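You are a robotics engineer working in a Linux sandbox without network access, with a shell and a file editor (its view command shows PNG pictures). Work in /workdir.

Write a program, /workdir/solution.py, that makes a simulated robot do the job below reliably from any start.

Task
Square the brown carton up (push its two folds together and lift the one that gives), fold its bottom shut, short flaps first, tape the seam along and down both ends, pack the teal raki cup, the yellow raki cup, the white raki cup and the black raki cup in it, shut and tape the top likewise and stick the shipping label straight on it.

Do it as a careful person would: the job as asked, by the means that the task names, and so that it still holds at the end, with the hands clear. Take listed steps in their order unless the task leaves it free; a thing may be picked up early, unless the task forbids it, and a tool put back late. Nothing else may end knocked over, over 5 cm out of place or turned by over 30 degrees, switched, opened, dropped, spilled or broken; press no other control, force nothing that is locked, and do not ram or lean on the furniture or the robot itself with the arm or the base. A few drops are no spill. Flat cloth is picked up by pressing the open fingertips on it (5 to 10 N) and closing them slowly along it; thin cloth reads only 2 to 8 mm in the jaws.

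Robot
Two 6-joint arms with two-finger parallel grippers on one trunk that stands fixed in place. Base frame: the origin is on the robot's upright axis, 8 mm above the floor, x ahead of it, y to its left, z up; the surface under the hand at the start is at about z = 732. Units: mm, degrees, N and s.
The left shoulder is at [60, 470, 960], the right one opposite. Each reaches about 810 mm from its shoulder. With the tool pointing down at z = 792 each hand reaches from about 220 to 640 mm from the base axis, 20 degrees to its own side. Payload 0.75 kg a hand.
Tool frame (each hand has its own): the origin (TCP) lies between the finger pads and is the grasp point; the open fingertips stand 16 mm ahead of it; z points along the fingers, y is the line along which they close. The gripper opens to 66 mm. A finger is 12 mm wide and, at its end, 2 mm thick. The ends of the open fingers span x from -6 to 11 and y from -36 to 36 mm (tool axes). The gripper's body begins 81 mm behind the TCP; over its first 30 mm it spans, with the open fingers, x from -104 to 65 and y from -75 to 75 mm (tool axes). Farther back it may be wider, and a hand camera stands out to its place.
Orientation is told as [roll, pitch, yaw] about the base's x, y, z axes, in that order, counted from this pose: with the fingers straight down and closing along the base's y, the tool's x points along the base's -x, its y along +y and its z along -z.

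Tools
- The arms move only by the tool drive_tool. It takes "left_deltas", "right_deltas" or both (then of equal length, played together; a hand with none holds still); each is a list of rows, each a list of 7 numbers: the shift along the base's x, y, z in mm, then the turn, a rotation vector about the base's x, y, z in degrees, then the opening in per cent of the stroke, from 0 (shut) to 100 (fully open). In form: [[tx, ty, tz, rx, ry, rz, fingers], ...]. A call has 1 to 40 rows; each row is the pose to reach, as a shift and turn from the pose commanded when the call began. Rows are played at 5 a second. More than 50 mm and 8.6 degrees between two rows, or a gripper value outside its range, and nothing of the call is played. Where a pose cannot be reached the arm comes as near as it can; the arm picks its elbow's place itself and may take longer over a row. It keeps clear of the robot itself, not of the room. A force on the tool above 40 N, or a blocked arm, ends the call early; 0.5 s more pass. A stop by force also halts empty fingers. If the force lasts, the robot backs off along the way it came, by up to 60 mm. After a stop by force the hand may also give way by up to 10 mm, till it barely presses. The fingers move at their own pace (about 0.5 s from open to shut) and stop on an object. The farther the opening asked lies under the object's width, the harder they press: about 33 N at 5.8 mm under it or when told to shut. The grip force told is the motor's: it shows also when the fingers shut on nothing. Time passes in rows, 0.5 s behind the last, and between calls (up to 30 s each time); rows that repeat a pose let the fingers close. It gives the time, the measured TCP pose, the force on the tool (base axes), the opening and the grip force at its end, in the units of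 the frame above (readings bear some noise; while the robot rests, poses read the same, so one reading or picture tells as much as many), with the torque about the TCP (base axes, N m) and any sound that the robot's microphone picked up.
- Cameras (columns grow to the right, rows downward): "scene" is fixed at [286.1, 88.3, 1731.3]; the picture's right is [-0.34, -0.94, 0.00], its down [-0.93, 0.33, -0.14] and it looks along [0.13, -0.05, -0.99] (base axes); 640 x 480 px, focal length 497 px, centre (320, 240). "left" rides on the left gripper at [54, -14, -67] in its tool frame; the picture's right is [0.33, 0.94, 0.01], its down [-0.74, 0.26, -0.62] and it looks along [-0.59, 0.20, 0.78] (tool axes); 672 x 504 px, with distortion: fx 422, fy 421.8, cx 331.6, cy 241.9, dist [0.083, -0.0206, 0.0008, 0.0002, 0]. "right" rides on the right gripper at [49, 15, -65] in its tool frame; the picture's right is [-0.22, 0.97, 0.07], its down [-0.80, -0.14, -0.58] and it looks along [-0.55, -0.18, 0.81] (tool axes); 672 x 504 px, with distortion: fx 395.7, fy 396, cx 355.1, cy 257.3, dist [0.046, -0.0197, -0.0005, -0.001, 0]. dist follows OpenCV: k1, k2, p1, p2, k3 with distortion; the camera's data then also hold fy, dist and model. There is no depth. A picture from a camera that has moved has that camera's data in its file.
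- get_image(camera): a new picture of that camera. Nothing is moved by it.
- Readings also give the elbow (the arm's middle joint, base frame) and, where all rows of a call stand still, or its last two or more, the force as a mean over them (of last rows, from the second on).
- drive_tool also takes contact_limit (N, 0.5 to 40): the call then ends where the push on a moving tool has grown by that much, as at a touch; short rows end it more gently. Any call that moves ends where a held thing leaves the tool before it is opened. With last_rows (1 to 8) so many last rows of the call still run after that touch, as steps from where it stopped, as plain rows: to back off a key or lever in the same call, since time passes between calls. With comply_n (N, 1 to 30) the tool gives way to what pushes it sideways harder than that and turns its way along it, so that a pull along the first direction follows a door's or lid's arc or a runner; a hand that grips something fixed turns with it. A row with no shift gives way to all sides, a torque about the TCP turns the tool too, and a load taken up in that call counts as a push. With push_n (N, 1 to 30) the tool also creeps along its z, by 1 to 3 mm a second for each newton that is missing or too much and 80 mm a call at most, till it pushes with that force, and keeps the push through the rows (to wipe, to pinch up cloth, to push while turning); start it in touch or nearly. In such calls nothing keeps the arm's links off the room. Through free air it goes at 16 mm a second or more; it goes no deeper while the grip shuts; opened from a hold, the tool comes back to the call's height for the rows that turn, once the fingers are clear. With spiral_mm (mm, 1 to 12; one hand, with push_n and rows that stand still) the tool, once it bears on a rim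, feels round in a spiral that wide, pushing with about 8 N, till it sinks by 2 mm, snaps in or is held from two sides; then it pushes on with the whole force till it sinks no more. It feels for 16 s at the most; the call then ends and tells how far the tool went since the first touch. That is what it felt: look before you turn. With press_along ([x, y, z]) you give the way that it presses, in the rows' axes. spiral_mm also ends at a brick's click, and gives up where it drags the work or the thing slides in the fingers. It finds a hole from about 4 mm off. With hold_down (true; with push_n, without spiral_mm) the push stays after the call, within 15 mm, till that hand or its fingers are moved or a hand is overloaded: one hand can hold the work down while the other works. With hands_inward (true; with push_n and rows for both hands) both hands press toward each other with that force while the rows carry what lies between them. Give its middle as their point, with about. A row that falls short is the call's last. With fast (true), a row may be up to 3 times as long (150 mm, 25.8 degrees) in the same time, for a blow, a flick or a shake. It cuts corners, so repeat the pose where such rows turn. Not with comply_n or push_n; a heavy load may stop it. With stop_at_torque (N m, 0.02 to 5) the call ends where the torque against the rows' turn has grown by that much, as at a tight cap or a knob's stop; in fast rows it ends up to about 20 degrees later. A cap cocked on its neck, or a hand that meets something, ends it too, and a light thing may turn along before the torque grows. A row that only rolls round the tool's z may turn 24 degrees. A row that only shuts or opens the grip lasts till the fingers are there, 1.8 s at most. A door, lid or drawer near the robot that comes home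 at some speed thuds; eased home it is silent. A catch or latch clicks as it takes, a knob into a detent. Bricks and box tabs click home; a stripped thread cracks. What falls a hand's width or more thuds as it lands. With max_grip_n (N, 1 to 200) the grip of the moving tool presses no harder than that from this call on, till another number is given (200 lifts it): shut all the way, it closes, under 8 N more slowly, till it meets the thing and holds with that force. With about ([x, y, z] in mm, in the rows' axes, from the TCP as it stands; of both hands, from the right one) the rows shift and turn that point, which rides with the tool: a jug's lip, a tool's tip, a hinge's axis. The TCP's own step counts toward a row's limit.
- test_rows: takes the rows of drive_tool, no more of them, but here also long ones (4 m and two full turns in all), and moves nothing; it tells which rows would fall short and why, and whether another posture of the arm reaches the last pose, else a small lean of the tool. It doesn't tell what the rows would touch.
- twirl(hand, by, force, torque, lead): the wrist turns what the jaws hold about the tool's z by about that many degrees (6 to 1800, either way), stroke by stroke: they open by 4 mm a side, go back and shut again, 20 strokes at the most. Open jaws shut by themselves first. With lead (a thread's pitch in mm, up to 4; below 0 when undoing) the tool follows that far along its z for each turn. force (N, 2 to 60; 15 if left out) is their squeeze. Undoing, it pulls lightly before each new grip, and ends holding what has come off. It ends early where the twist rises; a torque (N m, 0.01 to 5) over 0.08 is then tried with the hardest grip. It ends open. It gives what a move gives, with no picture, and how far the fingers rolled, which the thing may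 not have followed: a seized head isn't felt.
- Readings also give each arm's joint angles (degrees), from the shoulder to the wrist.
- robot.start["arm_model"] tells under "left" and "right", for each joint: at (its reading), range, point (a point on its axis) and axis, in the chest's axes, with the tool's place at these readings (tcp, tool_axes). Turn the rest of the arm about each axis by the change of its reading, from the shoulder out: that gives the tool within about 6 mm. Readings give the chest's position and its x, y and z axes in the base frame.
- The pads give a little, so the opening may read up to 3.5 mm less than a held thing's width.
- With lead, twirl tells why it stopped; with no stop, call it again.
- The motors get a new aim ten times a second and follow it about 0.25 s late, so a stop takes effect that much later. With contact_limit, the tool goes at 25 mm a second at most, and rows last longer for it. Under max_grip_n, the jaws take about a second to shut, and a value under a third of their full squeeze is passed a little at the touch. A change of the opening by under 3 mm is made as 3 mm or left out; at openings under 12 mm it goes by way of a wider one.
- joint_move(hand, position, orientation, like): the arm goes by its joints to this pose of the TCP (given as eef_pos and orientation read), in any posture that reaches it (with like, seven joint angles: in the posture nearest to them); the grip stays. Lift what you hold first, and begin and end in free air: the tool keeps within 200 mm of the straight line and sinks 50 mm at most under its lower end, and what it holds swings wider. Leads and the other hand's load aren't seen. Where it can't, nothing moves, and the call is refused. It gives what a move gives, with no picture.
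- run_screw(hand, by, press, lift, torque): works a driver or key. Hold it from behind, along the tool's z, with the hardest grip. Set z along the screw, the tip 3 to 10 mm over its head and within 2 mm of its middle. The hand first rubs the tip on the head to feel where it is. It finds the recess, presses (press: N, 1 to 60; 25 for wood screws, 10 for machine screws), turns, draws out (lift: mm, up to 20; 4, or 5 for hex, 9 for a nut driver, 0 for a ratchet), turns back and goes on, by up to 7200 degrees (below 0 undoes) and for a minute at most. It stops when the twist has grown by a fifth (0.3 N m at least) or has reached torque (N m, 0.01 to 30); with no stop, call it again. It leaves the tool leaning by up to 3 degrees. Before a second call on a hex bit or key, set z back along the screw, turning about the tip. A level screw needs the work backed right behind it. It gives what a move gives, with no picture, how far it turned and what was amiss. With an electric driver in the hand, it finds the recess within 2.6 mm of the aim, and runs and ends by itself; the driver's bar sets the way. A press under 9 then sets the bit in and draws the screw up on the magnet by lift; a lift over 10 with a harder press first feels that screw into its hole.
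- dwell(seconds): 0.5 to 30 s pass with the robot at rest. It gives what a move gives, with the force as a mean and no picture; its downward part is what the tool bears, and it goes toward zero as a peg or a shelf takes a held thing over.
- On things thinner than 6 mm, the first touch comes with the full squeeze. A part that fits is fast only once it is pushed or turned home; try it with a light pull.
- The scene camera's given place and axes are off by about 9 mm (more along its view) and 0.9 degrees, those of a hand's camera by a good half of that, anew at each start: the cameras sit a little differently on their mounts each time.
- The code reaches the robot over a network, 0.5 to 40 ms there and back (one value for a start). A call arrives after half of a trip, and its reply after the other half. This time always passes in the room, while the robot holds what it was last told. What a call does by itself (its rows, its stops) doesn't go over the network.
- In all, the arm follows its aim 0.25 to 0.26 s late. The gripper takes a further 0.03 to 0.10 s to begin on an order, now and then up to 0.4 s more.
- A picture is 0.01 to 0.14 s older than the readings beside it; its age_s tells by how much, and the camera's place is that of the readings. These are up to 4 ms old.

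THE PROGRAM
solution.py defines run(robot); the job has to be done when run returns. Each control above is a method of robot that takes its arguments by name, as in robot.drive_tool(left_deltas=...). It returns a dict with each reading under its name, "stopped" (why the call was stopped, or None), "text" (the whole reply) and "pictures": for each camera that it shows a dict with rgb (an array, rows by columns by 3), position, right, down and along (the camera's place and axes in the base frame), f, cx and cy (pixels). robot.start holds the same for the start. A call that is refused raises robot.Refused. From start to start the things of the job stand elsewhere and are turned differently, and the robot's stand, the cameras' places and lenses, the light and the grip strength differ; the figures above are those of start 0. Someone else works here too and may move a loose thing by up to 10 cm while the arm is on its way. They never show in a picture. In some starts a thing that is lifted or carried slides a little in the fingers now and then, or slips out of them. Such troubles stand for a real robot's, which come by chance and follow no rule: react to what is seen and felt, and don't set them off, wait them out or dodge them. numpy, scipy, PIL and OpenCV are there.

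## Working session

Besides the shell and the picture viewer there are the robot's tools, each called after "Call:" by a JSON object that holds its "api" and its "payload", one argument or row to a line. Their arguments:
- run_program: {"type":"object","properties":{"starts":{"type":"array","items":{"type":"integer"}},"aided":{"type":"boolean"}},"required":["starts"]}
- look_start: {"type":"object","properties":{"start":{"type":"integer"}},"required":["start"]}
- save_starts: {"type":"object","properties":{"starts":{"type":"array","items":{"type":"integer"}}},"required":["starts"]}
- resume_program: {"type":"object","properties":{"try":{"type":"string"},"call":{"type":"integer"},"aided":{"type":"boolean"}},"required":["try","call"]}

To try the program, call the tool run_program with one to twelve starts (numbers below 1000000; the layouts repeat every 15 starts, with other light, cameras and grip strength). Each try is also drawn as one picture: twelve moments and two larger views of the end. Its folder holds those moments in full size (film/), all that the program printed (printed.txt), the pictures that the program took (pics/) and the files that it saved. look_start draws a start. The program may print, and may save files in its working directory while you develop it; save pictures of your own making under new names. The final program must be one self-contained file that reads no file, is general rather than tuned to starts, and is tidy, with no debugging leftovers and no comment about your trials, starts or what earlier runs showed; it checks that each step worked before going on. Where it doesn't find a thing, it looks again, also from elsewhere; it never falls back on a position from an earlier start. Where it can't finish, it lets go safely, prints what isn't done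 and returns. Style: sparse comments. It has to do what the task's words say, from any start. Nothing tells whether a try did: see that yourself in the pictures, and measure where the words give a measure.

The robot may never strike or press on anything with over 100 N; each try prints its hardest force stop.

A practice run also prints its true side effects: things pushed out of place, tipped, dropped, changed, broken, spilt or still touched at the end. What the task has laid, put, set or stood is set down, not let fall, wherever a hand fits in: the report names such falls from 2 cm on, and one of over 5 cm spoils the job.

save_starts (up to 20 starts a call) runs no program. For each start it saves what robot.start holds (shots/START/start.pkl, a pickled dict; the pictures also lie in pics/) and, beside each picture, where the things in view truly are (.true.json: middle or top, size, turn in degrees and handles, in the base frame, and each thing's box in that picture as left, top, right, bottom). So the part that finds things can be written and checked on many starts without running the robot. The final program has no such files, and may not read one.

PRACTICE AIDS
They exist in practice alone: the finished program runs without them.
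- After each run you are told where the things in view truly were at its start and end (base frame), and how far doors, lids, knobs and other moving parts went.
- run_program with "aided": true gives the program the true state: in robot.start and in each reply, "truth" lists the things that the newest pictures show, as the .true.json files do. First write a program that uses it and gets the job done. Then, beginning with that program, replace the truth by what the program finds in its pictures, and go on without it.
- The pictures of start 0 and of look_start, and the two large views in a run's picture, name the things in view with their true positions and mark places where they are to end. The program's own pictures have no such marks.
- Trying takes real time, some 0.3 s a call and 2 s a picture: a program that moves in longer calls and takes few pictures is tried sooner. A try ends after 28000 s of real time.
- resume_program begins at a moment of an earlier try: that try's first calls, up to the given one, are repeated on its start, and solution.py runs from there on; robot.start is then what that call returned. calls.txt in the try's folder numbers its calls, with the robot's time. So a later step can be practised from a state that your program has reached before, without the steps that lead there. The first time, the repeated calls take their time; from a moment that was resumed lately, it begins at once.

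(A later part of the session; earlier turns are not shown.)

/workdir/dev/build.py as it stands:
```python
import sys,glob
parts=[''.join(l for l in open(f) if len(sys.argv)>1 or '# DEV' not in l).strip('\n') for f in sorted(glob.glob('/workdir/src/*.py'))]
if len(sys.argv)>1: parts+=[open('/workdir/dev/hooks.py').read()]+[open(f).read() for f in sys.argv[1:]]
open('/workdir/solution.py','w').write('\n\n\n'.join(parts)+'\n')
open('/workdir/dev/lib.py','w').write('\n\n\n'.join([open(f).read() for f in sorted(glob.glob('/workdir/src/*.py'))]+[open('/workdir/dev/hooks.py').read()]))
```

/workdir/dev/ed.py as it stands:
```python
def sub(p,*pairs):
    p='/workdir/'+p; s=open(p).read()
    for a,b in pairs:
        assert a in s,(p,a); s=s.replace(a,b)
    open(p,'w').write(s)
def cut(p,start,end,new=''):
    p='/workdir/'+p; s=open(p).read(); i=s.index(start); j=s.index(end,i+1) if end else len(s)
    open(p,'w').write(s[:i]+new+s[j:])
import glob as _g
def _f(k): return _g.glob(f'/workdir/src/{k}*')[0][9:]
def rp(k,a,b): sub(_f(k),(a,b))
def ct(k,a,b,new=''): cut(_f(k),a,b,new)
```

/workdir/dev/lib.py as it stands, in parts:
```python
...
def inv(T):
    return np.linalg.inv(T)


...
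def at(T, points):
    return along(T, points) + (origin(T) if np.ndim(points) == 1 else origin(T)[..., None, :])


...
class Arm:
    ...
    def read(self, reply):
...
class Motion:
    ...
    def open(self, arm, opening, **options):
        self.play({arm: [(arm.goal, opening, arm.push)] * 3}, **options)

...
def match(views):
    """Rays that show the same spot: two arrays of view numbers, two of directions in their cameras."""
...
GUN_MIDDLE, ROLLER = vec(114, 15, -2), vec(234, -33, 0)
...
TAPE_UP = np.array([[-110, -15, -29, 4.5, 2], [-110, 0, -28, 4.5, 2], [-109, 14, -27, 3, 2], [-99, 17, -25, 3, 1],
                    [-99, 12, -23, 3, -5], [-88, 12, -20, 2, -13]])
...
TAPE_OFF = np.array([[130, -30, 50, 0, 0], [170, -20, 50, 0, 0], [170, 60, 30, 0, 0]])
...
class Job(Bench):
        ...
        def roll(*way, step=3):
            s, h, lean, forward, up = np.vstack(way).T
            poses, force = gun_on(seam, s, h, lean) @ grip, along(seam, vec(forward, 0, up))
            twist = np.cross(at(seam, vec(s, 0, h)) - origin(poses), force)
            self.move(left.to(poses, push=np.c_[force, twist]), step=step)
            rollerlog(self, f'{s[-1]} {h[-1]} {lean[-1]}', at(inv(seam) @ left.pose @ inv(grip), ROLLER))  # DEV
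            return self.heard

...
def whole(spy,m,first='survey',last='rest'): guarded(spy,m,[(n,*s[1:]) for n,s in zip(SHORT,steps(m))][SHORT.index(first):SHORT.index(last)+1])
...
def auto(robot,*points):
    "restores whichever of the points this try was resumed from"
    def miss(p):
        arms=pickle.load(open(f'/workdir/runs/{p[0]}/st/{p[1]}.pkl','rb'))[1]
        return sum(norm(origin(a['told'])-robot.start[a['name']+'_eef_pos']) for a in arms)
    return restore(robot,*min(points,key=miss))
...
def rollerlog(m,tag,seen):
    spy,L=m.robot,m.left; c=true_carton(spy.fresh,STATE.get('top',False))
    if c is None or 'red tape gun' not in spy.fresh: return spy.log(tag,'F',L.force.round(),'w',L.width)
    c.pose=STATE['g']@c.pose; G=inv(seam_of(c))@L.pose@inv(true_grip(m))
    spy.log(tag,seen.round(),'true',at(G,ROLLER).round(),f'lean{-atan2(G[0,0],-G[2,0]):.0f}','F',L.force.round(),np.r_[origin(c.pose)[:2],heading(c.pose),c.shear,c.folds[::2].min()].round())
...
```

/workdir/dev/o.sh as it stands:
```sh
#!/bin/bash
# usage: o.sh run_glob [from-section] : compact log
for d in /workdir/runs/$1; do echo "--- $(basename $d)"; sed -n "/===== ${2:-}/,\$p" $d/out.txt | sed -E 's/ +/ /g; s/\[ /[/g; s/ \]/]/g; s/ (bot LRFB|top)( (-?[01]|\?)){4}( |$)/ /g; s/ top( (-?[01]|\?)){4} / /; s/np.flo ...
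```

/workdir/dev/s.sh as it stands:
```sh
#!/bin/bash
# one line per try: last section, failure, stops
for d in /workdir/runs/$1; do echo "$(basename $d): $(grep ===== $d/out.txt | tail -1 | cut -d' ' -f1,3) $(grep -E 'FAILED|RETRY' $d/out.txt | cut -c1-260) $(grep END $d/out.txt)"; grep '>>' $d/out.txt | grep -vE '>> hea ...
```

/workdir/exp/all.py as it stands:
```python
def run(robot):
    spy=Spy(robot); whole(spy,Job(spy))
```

```bash
cd /workdir && python - <<'E'
import sys; sys.path.insert(0,'dev')
from ed import *
rp('60','[110, -12, 66, -4, -1], [110, -23, 66, -4, -1]','[110, -12, 66, -4.5, -1], [110, -23, 66, -5, -1]')
rp('80','roll([110, h, 66, -4, -1])','roll([110, h, 66, -5.5, -1])')
E
grep "=====" runs/103_start75/out.txt | grep -i "tape"
cat > exp/x.py <<'E'
def run(robot):
    spy,m=auto(robot,('103_start75',int([l for l in open('/workdir/runs/103_start75/out.txt') if '===== tape ' in l][0].split()[0][1:])))
    whole(spy,m,'tape','tape')
E
python dev/build.py exp/x.py
```

```text
#384 ===== tape t 886.0
#718 ===== tape2 t 1655.7
```

Call:
{"api": "resume_program", "payload": {
  "try": "103_start75",
  "call": 384,
  "aided": true
}}

```text
start 75: the program ran to its end; ended at 1092 s after 83 calls; force stops 0; side effects: none; picture: runs/104_start75/film.png
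truly, at the start (base frame, mm): brown carton middle [459.0, 319.0, 734.0], turned -112.0 degrees; teal raki cup middle [612.0, 187.0, 757.0], turned 126.0 degrees; brown carton inside top [422.0, 334.0, 805.0], turned -112.0 degrees; yellow raki cup middle [536.0, -60.0, 757.0], turned 58.0 degrees; white raki cup middle [313.0, -170.0, 757.0], turned 67.0 degrees; black raki cup middle [346.0, 64.0, 757.0], turned 167.0 degrees; shipping label middle [425.0, -184.0, 807.0], turned -102.0 degrees; brown carton back wall middle [406.0, 189.0, 742.0], turned to 178.0 degrees (shut 90.0, open 0.0); brown carton back bottom flap middle [331.0, 220.0, 742.0], turned to 0.0 degrees (shut 90.0, open 0.0); brown carton left wall middle [469.0, 342.0, 740.0], turned to 2.0 degrees (shut 90.0, open 0.0); brown carton left bottom flap middle [397.0, 371.0, 740.0], turned to 0.0 degrees (shut 90.0, open 0.0); brown carton front bottom flap middle [384.0, 349.0, 734.0], turned to 0.0 degrees (shut 90.0, open 0.0); brown carton right wall middle [397.0, 166.0, 736.0], turned to 2.0 degrees (shut 90.0, open 0.0); brown carton right bottom flap middle [325.0, 195.0, 736.0], turned to -0.0 degrees (shut 90.0, open 0.0); brown carton back top flap middle [482.0, 158.0, 742.0], turned to 0.0 degrees (shut 90.0, open 0.0); brown carton left top flap middle [540.0, 313.0, 740.0], turned to 0.0 degrees (shut 90.0, open 0.0)
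truly, at the end (base frame, mm): brown carton middle [340.0, 140.0, 848.0], turned -135.0 degrees; teal raki cup middle [596.0, 505.0, 757.0], turned 129.0 degrees; brown carton inside top [391.0, 90.0, 888.0], turned -135.0 degrees; yellow raki cup middle [603.0, -220.0, 757.0], turned 29.0 degrees; white raki cup middle [313.0, -170.0, 757.0], turned 67.0 degrees; black raki cup middle [323.0, -258.0, 757.0], turned 140.0 degrees; shipping label middle [425.0, -184.0, 807.0], turned -102.0 degrees; brown carton left bottom flap middle [433.0, 133.0, 890.0], turned to 90.0 degrees (shut 90.0, open 0.0); brown carton front bottom flap middle [365.0, 115.0, 894.0], turned to 90.2 degrees (shut 90.0, open 0.0); brown carton right bottom flap middle [348.0, 45.0, 890.0], turned to 90.0 degrees (shut 90.0, open 0.0); brown carton back bottom flap middle [416.0, 63.0, 894.0], turned to 90.3 degrees (shut 90.0, open 0.0); brown carton left wall middle [459.0, 158.0, 848.0], turned to 89.5 degrees (shut 90.0, open 0.0); brown carton right wall middle [322.0, 20.0, 848.0], turned to 89.5 degrees (shut 90.0, open 0.0); brown carton back wall middle [441.0, 38.0, 848.0], turned to 90.5 degrees (shut 90.0, open 0.0); label feeder middle [451.0, -189.0, 769.0], turned -102.0 degrees; brown carton left top flap middle [459.0, 158.0, 771.0], turned to 0.0 degrees (shut 90.0, open 0.0)
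truly, parts that move: brown carton back wall turns from 90 (shut) to 0 (open) degrees: 178 at the start, 45 to 178 on the way, 90.5 at the end; brown carton back bottom flap turns from 90 (shut) to 0 (open) degrees: 0 at the start, -7.4 to 90.3 on the way, 90.3 at the end; brown carton left wall turns from 90 (shut) to 0 (open) degrees: 2 at the start, 2 to 135 on the way, 89.5 at the end; brown carton left bottom flap turns from 90 (shut) to 0 (open) degrees: 0 at the start, 0 to 105 on the way, 90 at the end; brown carton front bottom flap turns from 90 (shut) to 0 (open) degrees: 0 at the start, 0 to 90.3 on the way, 90.2 at the end; brown carton right wall turns from 90 (shut) to 0 (open) degrees: 2 at the start, 2 to 135 on the way, 89.5 at the end; brown carton right bottom flap turns from 90 (shut) to 0 (open) degrees: -0 at the start, -0 to 104.7 on the way, 90 at the end; brown carton back top flap turns from 90 (shut) to 0 (open) degrees: 0 at the start, -4.1 to 0.9 on the way, -4.1 at the end
```

```bash
cd /workdir && dev/o.sh '104_*' tape | cut -c1-170 | tail -28
```

```text
#403 grip x44 y-3 z3 p35.3 1.77 x46 y-4 z2 p35.2
#412 carton [393 82 847][0 0 -135] 89 [48 87 48 87] 0.95 off[0.9 -2 0.3 -0 -0 0.2] true 90 [49.1 86.8 48.5 86.8]
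#412 cant [5 5 5 5 3.2]
#418 pressed wall 90 90 90 bot LRFB 90 90 90 90 [340 139 848][-90 0 -135] R e[-2 1 -2] F[-1 0 14] w38
#419 -122 -40 -29 [-122 1 -41] true [-122 -1 -38] lean-30 F [0 4 -4] [392 84 -135 90 90]
(rip) #420 -110 -40 -29 [-103 -3 -39] true [-110 -5 -39] lean-28 F [-4 -8 -3] [393 85 -135 90 90]
(rip, rip, rip, rip) #421 -88 12 -20 [-81 1 6] true [-78 -1 13] lean-24 F [-0 -3 6] [393 86 -135 90 90]
#424 side top ? ? ? -4 [341 141 848][-90 0 -135] R e[-1 -1 -2] F[0 0 15] w0
(rip, rip, rip) #426 >> heard: rip, rip, rip, rip, rip
(rip, rip) #428 >> heard: rip, rip
#428 110 -23 66 [100 -1 -26] true [112 -3 -41] lean60 F [4 2 -2] [391 86 -135 90 90]
#429 110 -28 66 [99 -1 -33] true [111 -3 -49] lean60 F [2 4 -3] [391 86 -135 90 90]
#430 110 -31 66 [98 -0 -35] true [113 -3 -53] lean59 F [1 4 -3] [391 86 -135 90 90]
#431 110 -34 66 [98 -2 -36] true [112 -4 -54] lean59 F [4 4 -2] [391 86 -135 90 90]
#432 110 -37 66 [98 -2 -40] true [113 -5 -59] lean58 F [3 4 -3] [391 86 -135 90 90]
#433 110 -41 60 [97 -0 -41] true [113 -2 -57] lean53 F [6 1 -5] [391 86 -135 90 90]
#434 110 -41 55 [95 -0 -42] true [113 -4 -56] lean48 F [4 0 -5] [391 86 -135 90 90]
#435 110 -41 50 [94 -0 -42] true [112 -3 -54] lean44 F [4 -0 -4] [391 86 -135 90 90]
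#436 110 -41 45 [94 -0 -41] true [113 -3 -53] lean39 F [5 1 -4] [391 86 -135 90 90]
#437 110 -41 40 [96 -0 -42] true [117 -4 -51] lean34 F [5 0 -4] [391 86 -135 90 90]
#438 110 -41 35 [98 -0 -42] true [119 -4 -49] lean29 F [4 0 -4] [391 86 -135 90 90]
#439 110 -41 30 [99 -0 -42] true [121 -4 -47] lean23 F [4 1 -4] [391 86 -135 90 90]
(snap) #440 110 -41 25 [101 -0 -41] true [122 -3 -44] lean19 F [5 0 -4] [391 86 -135 90 90]
#442 170 60 30 [171 2 58] true [192 -0 54] lean23 F [0 -0 -6] [391 86 -135 90 90]
#449 laid 0 [-2 -0.7 0.5]
#467 carton [391 85 847][0 0 -135] 88 [90 90 90 90] 0.97 off[-0.1 -0.8 0.3 -0.1 0 -0] true 90 [90.2 90 90.3 90]
#467 red [126, 126, 126, 120, 118, 118, 126, 126, 128, 128, 126, 125, 124, 125, 125, 125, 124]
#467 END t 1091.7 cpu 10
```

```bash
cd /workdir && python - <<'E'
import glob,re
for f in sorted(glob.glob('runs/10[34]_*/out.txt')+glob.glob('runs/099_*/out.txt')):
    L=open(f).read().split('\n'); out=[]; n=0
    for k,l in enumerate(L):
        if ' cant ' in l: out.append('\n   '); n=0
        if '>> heard' in l and ('rip' in l or 'snap' in l):
            n+=l.count('rip'); m=re.match(r'#\d+ (-?\d+)(?:\.\d+)? (-?\d+)(?:\.0)? (-?\d+)(?:\.0)? \[',L[k+1])
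            out.append(f"{n}"+'s'*l.count('snap')+(f"@{m[2]},{m[3]}" if m else ''))
    print(f[5:-8],' '.join(out))
E
```

```text
099_start56 
    1@-42,-29 5@12,-20 8 12 15 16@-23,66 17@-31,66 17s@-32,40 
    1@-42,-29 5@12,-20 8 12 15 16@-23,66 17@-31,66 17s@-32,45
099_start62 
    1@-42,-29 4@12,-20 7 11 14 15@-23,66 16@-28,66 16s@-29,45 
    1@-42,-29 4@12,-20 7 11 14 16@-23,66 16s@-41,45 
    1@-42,-29 4s@12,-20 7 11 14 16@-23,66 17s@-31,66 17s@-32,45 
    1@-42,-29 3s@12,-20 6 10 13 15@-23,66 16s@-31,66 16s@-32,45 
    1@-42,-29 4s@12,-20 7 11 14 16@-23,66 17s@-31,66 17s@-32,45 
    1@-42,-29 2s@12,-20 5 9 12 13@-23,66 14@-28,66 14s@-29,45
099_start63 
    1@-42,-29 4@12,-20 7 12 14 15@-23,66 16@-28,66 16s@-29,40 
    3ss@-42,-29 7ss@12,-20 10 15 17 18@-23,66 19@-28,66 19s@-29,40 
    1@-42,-29 3s@12,-20 6 10 13 14@-23,66 15s@-28,66 15s@-29,45
099_start66 
    1@-42,-29 5@12,-20 8 13 15 16@-23,66 17@-37,66 17s@-38,40 
    1@-42,-29 4@12,-20 7 12 14 15@-23,66 16@-31,66 16s@-32,40
099_start72 
    1@-42,-29 4@12,-20 7 11 14 15@-23,66 16@-28,66 16s@-29,45 
    1@-42,-29 5@12,-20 8 13 15 16@-23,66 17@-34,66 17s@-35,40 
    2s@-42,-29 6s@12,-20 9 13 16 17@-23,66 18@-28,66 18s@-29,45
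099_start73 
    1@-42,-29 5@12,-20 8 13 15 16@-23,66 17@-34,66 17s@-35,40 
    1@-42,-29 4@12,-20 7 11 14 15@-23,66 16@-28,66 16s@-29,40
103_start75 
    1@-40,-29 5@12,-20 8 13 15 16@-23,66 16s@-41,40 
    1@-40,-29 5@12,-20 8 13 15 16@-23,66 16s@-41,40
103_start77 
    1@-40,-29 5@12,-20 8 12 15 16@-23,66 17@-28,66 17s@-29,45 
    1@-40,-29 5@12,-20 8 12 15 17@-23,66 18s@-31,66 18s@-32,40
103_start80 
    1@-40,-29 5@12,-20 8 13 15 16@-23,66 17@-31,66 17s@-32,40 
    1@-40,-29 4@12,-20 7 11 14 15@-23,66 16@-31,66 16s@-32,40
103_start83 
    1@-40,-29 4@12,-20 7 11 14 16@-23,66 16s@-41,45 
    1@-40,-29 4s@12,-20 7 11 14 16@-23,66 17s@-31,66 17s@-32,45
103_start84 
    1@-40,-29 5@12,-20 8 12 15 16@-23,66 17@-28,66 17s@-29,45 
    1@-40,-29 5@12,-20 8 12 15 16@-23,66 17@-28,66 17s@-29,45
103_start85 
    1@-40,-29 5@12,-20 8 12 15 16@-23,66 16s@-41,45 
    1@-40,-29 3@12,-20 6 10 13 15@-23,66 16s@-28,66 16s@-29,45
103_start89 
    1@-40,-29 5@12,-20 8 13 15 16@-23,66 17@-34,66 17s@-35,40 
    1@-40,-29 5@12,-20 8 13 15 16@-23,66 17@-31,66 17s@-32,40
104_start75 
    1@-40,-29 5@12,-20 8 13 15 17@-23,66 17s@-41,25
```

```bash
cd /workdir && python - <<'E'
import sys; sys.path.insert(0,'dev')
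from ed import *
rp('60',''',
                    [110, -5, 66, -3, -1], [110, -12, 66, -4.5, -1], [110, -23, 66, -5, -1]])''','])')
rp('80','''        end = next((h for h in range(-28, -40, -3) if roll([110, h, 66, -5.5, -1])), -40)
        for lean in range(60, 19, -5):
            if "snap" in roll([110, end - 1, lean, -3, 0]):
''','''        rips = 0
        for h in (-5, -12, *range(-19, -41, -3)):
            rips += roll([110, h, 66, np.interp(h, [-34, -12, -5], [-5.5, -4, -3]), -1]).count("rip")
            if rips >= 3:
                break
        for lean in range(60, 14, -5):
            if "snap" in roll([110, min(h - 1, -29), lean, -3, 0]):
''')
E
for s in 75 85 89 83; do grep "=====" runs/103_start$s/out.txt | grep -i "tape" | tr '\n' ' '; echo; done
cat > exp/x.py <<'E'
def run(robot):
    spy,m=auto(robot,*[(f'103_start{s}',int(l.split()[0][1:])) for s in (75,85,89,83) for l in open(f'/workdir/runs/103_start{s}/out.txt') if '===== tape' in l])
    whole(spy,m,'tape','tape')
E
python dev/build.py exp/x.py
```

```text
#384 ===== tape t 886.0 #718 ===== tape2 t 1655.7 
#320 ===== tape t 737.9 #670 ===== tape2 t 1516.1 
#360 ===== tape t 809.0 #693 ===== tape2 t 1553.7 
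#479 ===== tape t 1029.6 #850 ===== tape2 t 1818.7 
```

```bash
cd /workdir && python dev/build.py exp/all.py
```

```text
(no output)
```

Call:
{"api": "run_program", "payload": {
  "starts": [75,85,86,87],
  "aided": true
}}

```text
start 75: the program ran to its end; ended at 2018 s after 898 calls; force stops 0; side effects: none; picture: runs/105_start75/film.png
truly, at the start (base frame, mm): brown carton middle [459.0, 319.0, 734.0], turned -112.0 degrees; teal raki cup middle [612.0, 187.0, 757.0], turned 126.0 degrees; brown carton inside top [422.0, 334.0, 805.0], turned -112.0 degrees; yellow raki cup middle [536.0, -60.0, 757.0], turned 58.0 degrees; white raki cup middle [313.0, -170.0, 757.0], turned 67.0 degrees; black raki cup middle [346.0, 64.0, 757.0], turned 167.0 degrees; shipping label middle [425.0, -184.0, 807.0], turned -102.0 degrees; brown carton back wall middle [406.0, 189.0, 742.0], turned to 178.0 degrees (shut 90.0, open 0.0); brown carton back bottom flap middle [331.0, 220.0, 742.0], turned to 0.0 degrees (shut 90.0, open 0.0); brown carton left wall middle [469.0, 342.0, 740.0], turned to 2.0 degrees (shut 90.0, open 0.0); brown carton left bottom flap middle [397.0, 371.0, 740.0], turned to 0.0 degrees (shut 90.0, open 0.0); brown carton front bottom flap middle [384.0, 349.0, 734.0], turned to 0.0 degrees (shut 90.0, open 0.0); brown carton right wall middle [397.0, 166.0, 736.0], turned to 2.0 degrees (shut 90.0, open 0.0); brown carton right bottom flap middle [325.0, 195.0, 736.0], turned to -0.0 degrees (shut 90.0, open 0.0); brown carton back top flap middle [482.0, 158.0, 742.0], turned to 0.0 degrees (shut 90.0, open 0.0); brown carton left top flap middle [540.0, 313.0, 740.0], turned to 0.0 degrees (shut 90.0,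 open 0.0)
truly, at the end (base frame, mm): brown carton middle [476.0, 31.0, 779.0], turned -132.0 degrees; shipping label middle [445.0, 61.0, 827.0], turned -43.0 degrees; red tape gun middle [481.0, 524.0, 761.0], turned 57.0 degrees; blue t-shirt middle [509.0, -494.0, 758.0], its own corners (two of the hem, then the upper outer ends) [[454.0, -517.0, 737.0], [479.0, -471.0, 734.0], [519.0, -527.0, 733.0], [506.0, -348.0, 739.0]], the middle of its top edge [548.0, -455.0, 734.0], 20% lying open; clay leaf middle [453.0, 741.0, 760.0], turned -45.0 degrees; clay rosette middle [361.0, 789.0, 760.0], turned -67.0 degrees; loop handle middle [491.0, 769.0, 770.0], turned -30.0 degrees; slate slab middle [426.0, 798.0, 744.0], turned -89.0 degrees; clay rosette middle [348.0, 838.0, 760.0], turned -89.0 degrees
truly, parts that move: brown carton back wall turns from 90 (shut) to 0 (open) degrees: 178 at the start, 45 to 178 on the way, 90.8 at the end; brown carton back bottom flap turns from 90 (shut) to 0 (open) degrees: 0 at the start, -7.4 to 90.3 on the way, 90 at the end; brown carton left wall turns from 90 (shut) to 0 (open) degrees: 2 at the start, 2 to 135 on the way, 89.2 at the end; brown carton left bottom flap turns from 90 (shut) to 0 (open) degrees: 0 at the start, 0 to 105.6 on the way, 89.7 at the end; brown carton front bottom flap turns from 90 (shut) to 0 (open) degrees: 0 at the start, 0 to 90.3 on the way, 90 at the end; brown carton right wall turns from 90 (shut) to 0 (open) degrees: 2 at the start, 2 to 91.9 on the way, 89.2 at the end; brown carton right bottom flap turns from 90 (shut) to 0 (open) degrees: -0 at the start, -0 to 105.3 on the way, 89.7 at the end; brown carton back top flap turns from 90 (shut) to 0 (open) degrees: 0 at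 the start, -3.7 to 90.3 on the way, 90.2 at the end

start 85: the program ran to its end; ended at 2185 s after 936 calls; force stops 0; side effects: none; picture: runs/105_start85/film.png
truly, at the start (base frame, mm): brown carton middle [445.0, 216.0, 736.0], turned -46.0 degrees; teal raki cup middle [511.0, -131.0, 759.0], turned 175.0 degrees; brown carton inside top [416.0, 189.0, 808.0], turned -46.0 degrees; yellow raki cup middle [383.0, -344.0, 759.0], turned 33.0 degrees; white raki cup middle [429.0, -16.0, 759.0], turned -61.0 degrees; black raki cup middle [330.0, -137.0, 759.0], turned 114.0 degrees; shipping label middle [553.0, -290.0, 810.0], turned -76.0 degrees; brown carton left bottom flap middle [372.0, 181.0, 743.0], turned to 0.0 degrees (shut 90.0, open 0.0); brown carton front bottom flap middle [386.0, 160.0, 736.0], turned to -0.0 degrees (shut 90.0, open 0.0); label feeder middle [578.0, -283.0, 772.0], turned -76.0 degrees; brown carton back bottom flap middle [483.0, 59.0, 745.0], turned to 0.0 degrees (shut 90.0, open 0.0); brown carton left wall middle [428.0, 235.0, 743.0], turned to 2.0 degrees (shut 90.0, open 0.0); brown carton right bottom flap middle [503.0, 44.0, 739.0], turned to -0.0 degrees (shut 90.0, open 0.0); brown carton back wall middle [541.0, 115.0, 745.0], turned to 178.0 degrees (shut 90.0, open 0.0); brown carton left top flap middle [484.0, 288.0, 743.0], turned to 0.0 degrees (shut 90.0, open 0.0); brown carton front top flap middle [504.0, 273.0, 736.0], turned to -0.0 degrees (shut 90.0, open 0.0)
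truly, at the end (base frame, mm): brown carton middle [483.0, 25.0, 782.0], turned -133.0 degrees; shipping label middle [451.0, 58.0, 830.0], turned -43.0 degrees; blue t-shirt middle [490.0, -611.0, 761.0], its own corners (two of the hem, then the upper outer ends) [[433.0, -629.0, 740.0], [463.0, -585.0, 736.0], [496.0, -646.0, 736.0], [503.0, -466.0, 742.0]], the middle of its top edge [533.0, -577.0, 736.0], 20% lying open; red tape gun middle [571.0, 468.0, 763.0], turned -9.0 degrees; slate slab middle [552.0, 682.0, 746.0], turned -96.0 degrees; loop handle middle [630.0, 635.0, 772.0], turned -6.0 degrees
truly, parts that move: brown carton left bottom flap turns from 90 (shut) to 0 (open) degrees: 0 at the start, 0 to 106.2 on the way, 89.7 at the end; brown carton front bottom flap turns from 90 (shut) to 0 (open) degrees: -0 at the start, -0 to 90.3 on the way, 90 at the end; brown carton back bottom flap turns from 90 (shut) to 0 (open) degrees: 0 at the start, -7.8 to 90.3 on the way, 90 at the end; brown carton left wall turns from 90 (shut) to 0 (open) degrees: 2 at the start, 2 to 135 on the way, 89.7 at the end; brown carton right bottom flap turns from 90 (shut) to 0 (open) degrees: -0 at the start, -0.1 to 104.5 on the way, 89.7 at the end; brown carton back wall turns from 90 (shut) to 0 (open) degrees: 178 at the start, 45 to 178 on the way, 90.3 at the end; brown carton left top flap turns from 90 (shut) to 0 (open) degrees: 0 at the start, 0 to 104.6 on the way, 89.9 at the end; brown carton front top flap turns from 90 (shut) to 0 (open) degrees: -0 at the start, -6.8 to 90.3 on the way, 90.3 at the end

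start 86: the program ran to its end; ended at 1957 s after 849 calls; force stops 0; side effects: none; picture: runs/105_start86/film.png
truly, at the start (base frame, mm): brown carton middle [459.0, 250.0, 747.0], turned -61.0 degrees; teal raki cup middle [561.0, -29.0, 770.0], turned -171.0 degrees; brown carton inside top [424.0, 231.0, 818.0], turned -61.0 degrees; yellow raki cup middle [312.0, 23.0, 770.0], turned -32.0 degrees; white raki cup middle [291.0, -247.0, 770.0], turned -114.0 degrees; black raki cup middle [327.0, -100.0, 770.0], turned -91.0 degrees; shipping label middle [521.0, -149.0, 820.0], turned -108.0 degrees; brown carton left wall middle [446.0, 272.0, 753.0], turned to 2.0 degrees (shut 90.0, open 0.0); brown carton left bottom flap middle [379.0, 234.0, 753.0], turned to 0.0 degrees (shut 90.0, open 0.0); brown carton front bottom flap middle [388.0, 210.0, 747.0], turned to 0.0 degrees (shut 90.0, open 0.0); brown carton left top flap middle [514.0, 310.0, 753.0], turned to 0.0 degrees (shut 90.0, open 0.0); label feeder middle [546.0, -158.0, 782.0], turned -108.0 degrees; brown carton front top flap middle [530.0, 290.0, 747.0], turned to 0.0 degrees (shut 90.0, open 0.0); brown carton back wall middle [527.0, 128.0, 756.0], turned to 178.0 degrees (shut 90.0, open 0.0); brown carton back bottom flap middle [456.0, 88.0, 756.0], turned to 0.0 degrees (shut 90.0, open 0.0); brown carton right bottom flap middle [472.0, 68.0, 749.0], turned to -0.0 degrees (shut 90.0, open 0.0)
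truly, at the end (base frame, mm): brown carton middle [475.0, 27.0, 792.0], turned -132.0 degrees; shipping label middle [441.0, 59.0, 840.0], turned -42.0 degrees; blue t-shirt middle [474.0, -583.0, 771.0], its own corners (two of the hem, then the upper outer ends) [[419.0, -605.0, 751.0], [445.0, -559.0, 747.0], [483.0, -616.0, 746.0], [473.0, -437.0, 752.0]], the middle of its top edge [514.0, -545.0, 747.0], 20% lying open; clay leaf middle [415.0, 671.0, 774.0], turned -90.0 degrees; loop handle middle [489.0, 670.0, 786.0], turned 0.0 degrees; red tape gun middle [499.0, 453.0, 774.0], turned -14.0 degrees; clay rosette middle [341.0, 751.0, 775.0], turned -90.0 degrees; slate slab middle [415.0, 710.0, 758.0], turned -90.0 degrees; clay leaf middle [415.0, 750.0, 774.0], turned -90.0 degrees; loop handle middle [490.0, 750.0, 786.0], turned 0.0 degrees
truly, parts that move: brown carton left wall turns from 90 (shut) to 0 (open) degrees: 2 at the start, 2 to 135 on the way, 89.8 at the end; brown carton left bottom flap turns from 90 (shut) to 0 (open) degrees: 0 at the start, 0 to 106.3 on the way, 89.7 at the end; brown carton front bottom flap turns from 90 (shut) to 0 (open) degrees: 0 at the start, 0 to 90.3 on the way, 90 at the end; brown carton left top flap turns from 90 (shut) to 0 (open) degrees: 0 at the start, 0 to 106 on the way, 89.9 at the end; brown carton front top flap turns from 90 (shut) to 0 (open) degrees: 0 at the start, -12.2 to 90.3 on the way, 90.3 at the end; brown carton back wall turns from 90 (shut) to 0 (open) degrees: 178 at the start, 45 to 178 on the way, 90.2 at the end; brown carton back bottom flap turns from 90 (shut) to 0 (open) degrees: 0 at the start, -11.5 to 90.3 on the way, 90 at the end; brown carton right bottom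 flap turns from 90 (shut) to 0 (open) degrees: -0 at the start, -0.1 to 107.9 on the way, 89.7 at the end

start 87: the program ran to its end; ended at 1883 s after 851 calls; force stops 0; side effects: none; picture: runs/105_start87/film.png
truly, at the start (base frame, mm): teal raki cup middle [409.0, -262.0, 759.0], turned -95.0 degrees; brown carton inside top [466.0, 252.0, 808.0], turned -114.0 degrees; yellow raki cup middle [411.0, -135.0, 759.0], turned 41.0 degrees; white raki cup middle [419.0, -71.0, 759.0], turned 65.0 degrees; black raki cup middle [302.0, -256.0, 759.0], turned -63.0 degrees; shipping label middle [578.0, -192.0, 809.0], turned -95.0 degrees; brown carton back bottom flap middle [371.0, 142.0, 745.0], turned to 0.0 degrees (shut 90.0, open 0.0); brown carton back wall middle [445.0, 108.0, 745.0], turned to 178.0 degrees (shut 90.0, open 0.0); brown carton right wall middle [435.0, 85.0, 738.0], turned to 2.0 degrees (shut 90.0, open 0.0); brown carton front bottom flap middle [428.0, 269.0, 736.0], turned to -0.0 degrees (shut 90.0, open 0.0); brown carton back top flap middle [519.0, 75.0, 745.0], turned to 0.0 degrees (shut 90.0, open 0.0); brown carton left bottom flap middle [442.0, 290.0, 742.0], turned to 0.0 degrees (shut 90.0, open 0.0); brown carton right top flap middle [505.0, 53.0, 738.0], turned to -0.0 degrees (shut 90.0, open 0.0); brown carton left wall middle [513.0, 259.0, 742.0], turned to 2.0 degrees (shut 90.0, open 0.0); brown carton front top flap middle [577.0, 202.0, 736.0], turned to -0.0 degrees (shut 90.0, open 0.0); brown carton left top flap middle [583.0, 227.0, 742.0], turned to 0.0 degrees (shut 90.0, open 0.0)
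truly, at the end (base frame, mm): brown carton middle [480.0, 29.0, 782.0], turned -131.0 degrees; shipping label middle [449.0, 58.0, 829.0], turned -41.0 degrees; red tape gun middle [453.0, 442.0, 763.0], turned 19.0 degrees; blue t-shirt middle [516.0, -578.0, 761.0], its own corners (two of the hem, then the upper outer ends) [[461.0, -601.0, 740.0], [487.0, -555.0, 736.0], [526.0, -612.0, 735.0], [515.0, -433.0, 741.0]], the middle of its top edge [556.0, -540.0, 736.0], 20% lying open; slate slab middle [450.0, 714.0, 747.0], turned -90.0 degrees
truly, parts that move: brown carton back bottom flap turns from 90 (shut) to 0 (open) degrees: 0 at the start, -9.2 to 90.3 on the way, 90 at the end; brown carton back wall turns from 90 (shut) to 0 (open) degrees: 178 at the start, 45 to 178 on the way, 90.1 at the end; brown carton right wall turns from 90 (shut) to 0 (open) degrees: 2 at the start, 2 to 91.9 on the way, 89.9 at the end; brown carton front bottom flap turns from 90 (shut) to 0 (open) degrees: -0 at the start, -0.3 to 90.3 on the way, 90 at the end; brown carton back top flap turns from 90 (shut) to 0 (open) degrees: 0 at the start, -14.7 to 90.3 on the way, 90.2 at the end; brown carton left bottom flap turns from 90 (shut) to 0 (open) degrees: 0 at the start, 0 to 104.8 on the way, 89.7 at the end; brown carton right top flap turns from 90 (shut) to 0 (open) degrees: -0 at the start, -0.1 to 106.7 on the way, 89.9 at the end; brown carton left wall turns from 90 (shut) to 0 (open) degrees: 2 at the start, 2 to 135 on the way, 89.9 at the end
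```

```bash
cd /workdir && dev/s.sh '105_*' | cut -c1-220; cat > dev/rips.py <<'E'
import glob,re,sys
for f in sorted(glob.glob(f'/workdir/runs/{sys.argv[1]}/out.txt')):
    L=open(f).read().split('\n'); out=[]; n=0
    for k,l in enumerate(L):
        if ' cant ' in l: out.append('\n   '); n=0
        if '>> heard' in l and ('rip' in l or 'snap' in l):
            n+=l.count('rip'); m=re.match(r'#\d+ (-?\d+)(?:\.\d+)? (-?\d+)(?:\.0)? (-?\d+)(?:\.0)? \[(.*?)\](?: true \[(.*?)\])?',L[k+1])
            out.append(f"{n}"+'s'*l.count('snap')+(f"@{m[2]},{m[3]}({m[5] and m[5].split()[2]})" if m else ''))
    print(f[14:-8],' '.join(out))
E
python dev/rips.py '105_*'
```

```text
105_start75: #896 rest  #898 END t 2018.0 cpu 119
105_start85: #934 rest #747 RETRY the tape does not lie all along the seam ['tape2099'] #936 END t 2184.8 cpu 134
#333 >> left hand out of reach, approached as far as the arm can: row 17 (row 17: joint 6 at its end (1 is at the shoulder); short by 22.0 mm and 2.0 degrees)
#677 >> left hand out of reach, approached as far as the arm can: row 26 (row 26: joint 6 at its end (1 is at the shoulder); short by 11.0 mm and 1.0 degrees)
105_start86: #847 rest  #849 END t 1957.1 cpu 111
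105_start87: #849 rest  #851 END t 1883.4 cpu 112
105_start75 
    1@-40,-29(-42.) 5@12,-20(14.) 8 13 15@-4,66(-12.) 16@-12,66(-26.) 17@-25,66(-41.) 17s@-41,35(-48.) 
    1@-40,-29(-41.) 5@12,-20(13.) 8 13 15@-4,66(-12.) 16@-12,66(-30.) 17@-25,66(-45.) 18s@-31,66(-50.) 18s@-32,30(-38.)
105_start85 
    1@-40,-29(-46.) 4@12,-20(13.) 7 11 14@-4,66(-16.) 15@-5,66(-21.) 16@-19,66(-42.) 16s@60,30(52.) 
    1@-40,-29(-42.) 2s@12,-20(14.) 5 9 12@-4,66(-9.) 13@-5,66(-19.) 14@-12,66(-31.) 15@-22,66(-42.) 15s@-29,40(-40.) 
    1@-40,-29(-43.) 4@12,-20(13.) 7 11 14@-4,66(-9.) 15@-5,66(-15.) 16@-12,66(-35.) 17@-22,66(-42.) 17s@-29,40(-40.)
105_start86 
    1@-40,-29(-43.) 4@12,-20(13.) 7 11 14@-4,66(-10.) 15@-5,66(-14.) 16@-12,66(-24.) 17@-28,66(-43.) 17s@-29,45(-37.) 
    1@-40,-29(-44.) 5@12,-20(12.) 8 12 15@-4,66(-10.) 16@-5,66(-13.) 17@-12,66(-24.) 18@-28,66(-40.) 18s@-29,45(-37.)
105_start87 
    1@-37,-29(-47.) 4@12,-20(14.) 7 11 14@-4,66(-9.) 15@-5,66(-16.) 16@-19,66(-40.) 16s@-41,45(-55.) 
    2s@-40,-29(-46.) 5s@12,-20(14.) 8 12 15@-4,66(-8.) 16@-5,66(-16.) 17@-12,66(-29.) 18@-22,66(-43.) 18s@-29,45(-41.)
```

```bash
cd /workdir; python - <<'E'
import glob,re,numpy as np
np.set_printoptions(precision=2,suppress=True,linewidth=200)
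R=[];N=[]
for f in sorted(glob.glob('runs/10[345]_*/out.txt')+glob.glob('runs/099_*/out.txt')):
    for l in open(f):
        g=re.match(r'#\d+ grip x(\S+) y\S+ z(\S+) p(\S+) \S+ x(\S+) y\S+ z(\S+) p(\S+)',l)
        if g: G=[float(x) for x in g.groups()]
        m=re.match(r'#\d+ (-?\d+)(?:\.\d+)? (-\d+)(?:\.0)? (66|-29)(?:\.0)? \[(.*?)\] true \[(.*?)\]',l)
        if m:
            a=[float(x) for x in m[4].split()]; t=[float(x) for x in m[5].split()]
            if m[3]=='66' and int(m[2])<=-19: R.append([int(m[2]),a[0],a[2],t[2],G[2],G[5]])
            if m[3]=='-29': N.append((f[5:-8],int(m[1]),int(m[2]),a[0],a[2],t[0],t[2],G[2],G[5]))
R=np.array(R); A=np.c_[np.ones(len(R)),R[:,1]-110]; y=R[:,3]-R[:,2]
c=np.linalg.lstsq(A,y,rcond=None)[0]; print(len(R),c,y.std(),(y-A@c).std(),np.percentile(y-A@c,[0,5,95,100]))
A=np.c_[A,R[:,4]-35]; c=np.linalg.lstsq(A,y,rcond=None)[0]; print(c,(y-A@c).std(),np.percentile(y-A@c,[0,5,95,100]))
for n in N:
    if n[0][:2]=='10' and n[1]>-120: print(n)
E
```

```text
147 [-7.15  1.02] 4.397326479839701 3.4441548782876454 [-7.79 -6.77  4.9   6.21]
[-10.76   0.45   0.42] 2.498802954778809 [-5.31 -4.7   3.97  6.2 ]
('103_start75', -110, -40, -103.0, -38.0, -112.0, -40.0, 34.7, 35.2)
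('103_start75', -110, -40, -102.0, -40.0, -111.0, -41.0, 35.6, 35.5)
('103_start77', -110, -40, -103.0, -39.0, -112.0, -44.0, 31.3, 33.3)
('103_start77', -110, -40, -104.0, -41.0, -110.0, -42.0, 34.6, 34.4)
('103_start80', -110, -40, -105.0, -38.0, -111.0, -44.0, 36.4, 38.1)
('103_start80', -110, -40, -104.0, -39.0, -111.0, -44.0, 36.4, 37.7)
('103_start83', -110, -40, -99.0, -38.0, -111.0, -42.0, 33.2, 33.9)
('103_start83', -110, -40, -101.0, -39.0, -111.0, -47.0, 33.0, 34.9)
('103_start84', -110, -40, -102.0, -38.0, -111.0, -45.0, 34.3, 36.4)
('103_start84', -110, -40, -103.0, -39.0, -110.0, -44.0, 34.3, 36.2)
('103_start85', -110, -40, -96.0, -38.0, -111.0, -40.0, 35.5, 36.4)
('103_start85', -99, -40, -91.0, -40.0, -110.0, -46.0, 35.5, 36.4)
('103_start85', -110, -40, -100.0, -40.0, -111.0, -43.0, 31.7, 33.3)
('103_start89', -110, -40, -106.0, -40.0, -112.0, -43.0, 47.3, 47.3)
('103_start89', -110, -40, -105.0, -40.0, -110.0, -42.0, 47.5, 48.0)
('104_start75', -110, -40, -103.0, -39.0, -110.0, -39.0, 35.3, 35.2)
('105_start75', -110, -40, -104.0, -40.0, -110.0, -42.0, 34.3, 35.3)
('105_start75', -110, -40, -103.0, -39.0, -112.0, -41.0, 35.6, 34.8)
('105_start85', -110, -40, -97.0, -38.0, -112.0, -42.0, 33.6, 35.3)
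('105_start85', -100, -40, -92.0, -40.0, -110.0, -46.0, 33.6, 35.3)
('105_start85', -110, -40, -101.0, -39.0, -109.0, -42.0, 33.7, 34.8)
('105_start85', -110, -40, -100.0, -40.0, -110.0, -43.0, 34.6, 35.3)
('105_start86', -110, -40, -106.0, -41.0, -110.0, -43.0, 48.0, 48.3)
('105_start86', -110, -40, -105.0, -41.0, -111.0, -44.0, 48.4, 48.0)
('105_start87', -110, -40, -105.0, -41.0, -111.0, -48.0, 29.0, 34.6)
('105_start87', -109, -40, -105.0, -41.0, -110.0, -49.0, 29.0, 34.6)
('105_start87', -108, -37, -102.0, -36.0, -112.0, -47.0, 29.0, 34.6)
('105_start87', -110, -40, -105.0, -40.0, -111.0, -46.0, 31.7, 35.0)
```

```bash
cd /workdir && grep -h ">> heard" runs/10[35]_*/out.txt runs/099_*/out.txt | grep snap | cut -d' ' -f2- | sort | uniq -c; grep -h ">> heard" runs/10[35]_*/out.txt runs/099_*/out.txt | grep -v "rip\|snap" | cut -d' ' -f2- | cut -c1-100 | sort | uniq -c; grep -h " grip x" runs/10[35]_*/out.txt | cut -d' ' -f2- | paste - -; grep -n "^GUN" src/50_things.py -A1
```

```text
      2 >> heard: rip, snap, rip
      1 >> heard: rip, snap, rip, snap, rip
     41 >> heard: snap
     10 >> heard: snap, rip
      2 >> heard: snap, rip, rip
      4 >> heard: snap, rip, rip, rip
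      1 >> heard: snap, rip, rip, rip, rip
      1 >> heard: snap, rip, snap, rip, rip, rip
      1 >> heard: thud | stopped in row 4 (left hand): the held thing left the tool; the commanded pose is n
      1 >> heard: thud | stopped in row 5 (left hand): the held thing left the tool; the commanded pose is n
grip x45 y-3 z2 p34.7 1.6 x46 y-4 z3 p35.2	grip x44 y-2 z2 p35.6 1.65 x45 y-3 z1 p35.5
grip x45 y-1 z1 p31.3 1.8 x46 y-2 z0 p33.3	grip x45 y-2 z1 p34.6 1.77 x45 y-2 z-1 p34.4
grip x47 y-1 z-5 p36.4 1.74 x46 y2 z-2 p38.1	grip x47 y0 z-3 p36.4 1.81 x46 y1 z-2 p37.7
grip x48 y-1 z0 p33.2 1.79 x49 y-1 z-2 p33.9	grip x45 y-0 z-2 p33.0 1.8 x46 y-1 z-2 p34.9
grip x48 y2 z-4 p34.3 1.62 x48 y3 z1 p36.4	grip x49 y1 z-4 p34.3 1.76 x50 y2 z1 p36.2
grip x43 y-0 z-1 p35.5 1.75 x45 y-1 z-2 p36.4	grip x46 y-1 z2 p31.7 1.83 x48 y-1 z2 p33.3
grip x48 y-0 z-1 p47.3 1.93 x47 y-1 z-1 p47.3	grip x48 y-0 z-1 p47.5 1.9 x48 y-1 z-1 p48.0
grip x45 y-3 z1 p34.3 1.52 x46 y-3 z2 p35.3	grip x43 y-3 z2 p35.6 1.87 x44 y-3 z2 p34.8
grip x41 y-1 z-1 p33.6 1.69 x42 y-1 z-0 p35.3	grip x46 y-0 z-1 p33.7 1.75 x47 y-1 z-0 p34.8
grip x46 y-0 z-1 p34.6 1.68 x48 y-1 z-1 p35.3	grip x50 y-1 z0 p48.0 1.99 x48 y-3 z-1 p48.3
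grip x48 y-0 z-0 p48.4 1.87 x46 y-2 z-1 p48.0	grip x51 y-1 z-6 p29.0 1.56 x46 y-1 z2 p34.6
grip x48 y-1 z-5 p31.7 1.89 x46 y-0 z1 p35.0	
13:GUN_LIES = 29.0
14:GUN_MIDDLE, ROLLER = vec(114, 15, -2), vec(234, -33, 0)
15:GUN_OUTLINE = [ring(130, 26, 24.5, 54), ring(130, 26, 24.5, 38), ring(234, -33, 25, 12), rectangle(-61, -11, 66, 11, 12)]
16:GUN_IN_HAND = [ring(130, 26, 24.5, 54)[13:24], ring(130, 26, -22.5, 54)[17:24], stroke((71, -6, 13), (71, 6, 13)),
17-               stroke((55, 20, -25), (55, 40, -25))]
18:GUN_PLATE = [stroke(*vec([56, 160, 238, 231, 191, 56, 56], [40, 39, -31, -41, -31, -14, 40], -29))]
19:GUN_BOXES = [([-61, -12, -16], [70, 12, 16]), ([66, -28, -29], [184, 80, 29]), ([180, -45, -29], [246, 10, 29])]
20-
```

```bash
cd /workdir && python - <<'E'
import sys; sys.path.insert(0,'dev')
from ed import *
rp('60','[115, -4, 66, 0.5, -1]])','''[115, -4, 66, 0.5, -1],
                    [110, -5, 66, -3, -1], [110, -12, 66, -4, -1], [110, -23, 66, -4.5, -1]])''')
ct('80','        rips = 0\n','                break\n        roll(TAPE_OFF','''        for h in range(-27, -40, -3):
            # The more the gun gives, the lower the roller already is.
            if roll([110, h, 66, -5, -1]) or roller() @ (X + Z) < 70:
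                break
        for lean in range(60, 14, -5):
            if "snap" in roll([110, h - 2, lean, -3, 0]):
''')
rp('80','''            rollerlog(self, f'{s[-1]} {h[-1]} {lean[-1]}', at(inv(seam) @ left.pose @ inv(grip), ROLLER))  # DEV
            return self.heard
''','''            rollerlog(self, f'{s[-1]} {h[-1]} {lean[-1]}', roller())  # DEV
            return self.heard

        def roller():
            return at(inv(seam) @ left.pose @ inv(grip), ROLLER)
''')
rp('80','np.clip(at(inv(seam) @ left.pose @ inv(grip), ROLLER)[0] + 106, 0, 16)','np.clip(roller()[0] + 106, 0, 16)')
rp('80','''        roll(TAPE_UP[:2] + [give''','''        roll([give - 110, h + 5, -29, 4.5, 0])
        roll(TAPE_UP[:2] + [give''')
E
sed -n '/def lay_tape/,/# The label/p' src/80_job.py
```

```text
    def lay_tape(self, seam):
        """Rolls it up one end, along the seam and down the other end, while the right hand holds the flaps; cuts it."""
        def roll(*way, step=3):
            s, h, lean, forward, up = np.vstack(way).T
            poses, force = gun_on(seam, s, h, lean) @ grip, along(seam, vec(forward, 0, up))
            twist = np.cross(at(seam, vec(s, 0, h)) - origin(poses), force)
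            self.move(left.to(poses, push=np.c_[force, twist]), step=step)
            rollerlog(self, f'{s[-1]} {h[-1]} {lean[-1]}', roller())  # DEV
            return self.heard

        def roller():
            return at(inv(seam) @ left.pose @ inv(grip), ROLLER)

        left, right = self.arms
        grip = self.taping_grip(seam)
        self.reach(right, press(seam, 42, 0, vec(85, 0), 23, 44), STROKE, ("carton", "arm"), (0,))
        self.press_shut(seam, 42, 26, 44)
        roll(TAPE_READY, step=8)
        give = 0
        for h in (-40, *range(-40, -17, 3)):
            sticks = "rip" in roll([give - 110, h, -29, 4.5, 0])
            # What the gun gives in the grip is missing from the push.
            give = np.clip(roller()[0] + 106, 0, 16)
            if sticks:
                break
        else:
            raise Failed("the tape does not stick")
        self.put_carton(*[self.carton.but(folds=folds) for folds in (SHUT, TAPED)])
        self.guesses.reverse()  # DEV
        roll([give - 110, h + 5, -29, 4.5, 0])
        roll(TAPE_UP[:2] + [give, 0, 0, 0, 0], TAPE_UP[2:])
        self.move(right.to([press(seam, 48, 0, 25, 42, 44), press(seam, 30, -56, 35, 48, 40)]), step=8)
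        self.move(right.to(press(seam, -10, -48, 20, 55, 35), 0), step=12)
        self.move(right.to(press(seam, -10, -48, 0, 55, 35), push=-18 * Z), step=5)
        rep(self, 'side', right)  # DEV
        roll(TAPE_ON, step=4)
        for h in range(-27, -40, -3):
            # The more the gun gives, the lower the roller already is.
            if roll([110, h, 66, -5, -1]) or roller() @ (X + Z) < 70:
                break
        for lean in range(60, 14, -5):
            if "snap" in roll([110, h - 2, lean, -3, 0]):
                break
        roll(TAPE_OFF, step=6)
        self.move(right.to(press(seam, -10, -48, 70, 55, 35)), step=6)

    # The label
```

```bash
cd /workdir && sed -i 's/roller() @ (X + Z) < 70/roller() @ (X + Z) < 68/' src/80_job.py && python dev/build.py && cp solution.py finals/v2.py && python dev/build.py exp/all.py
```

```text
(no output)
```

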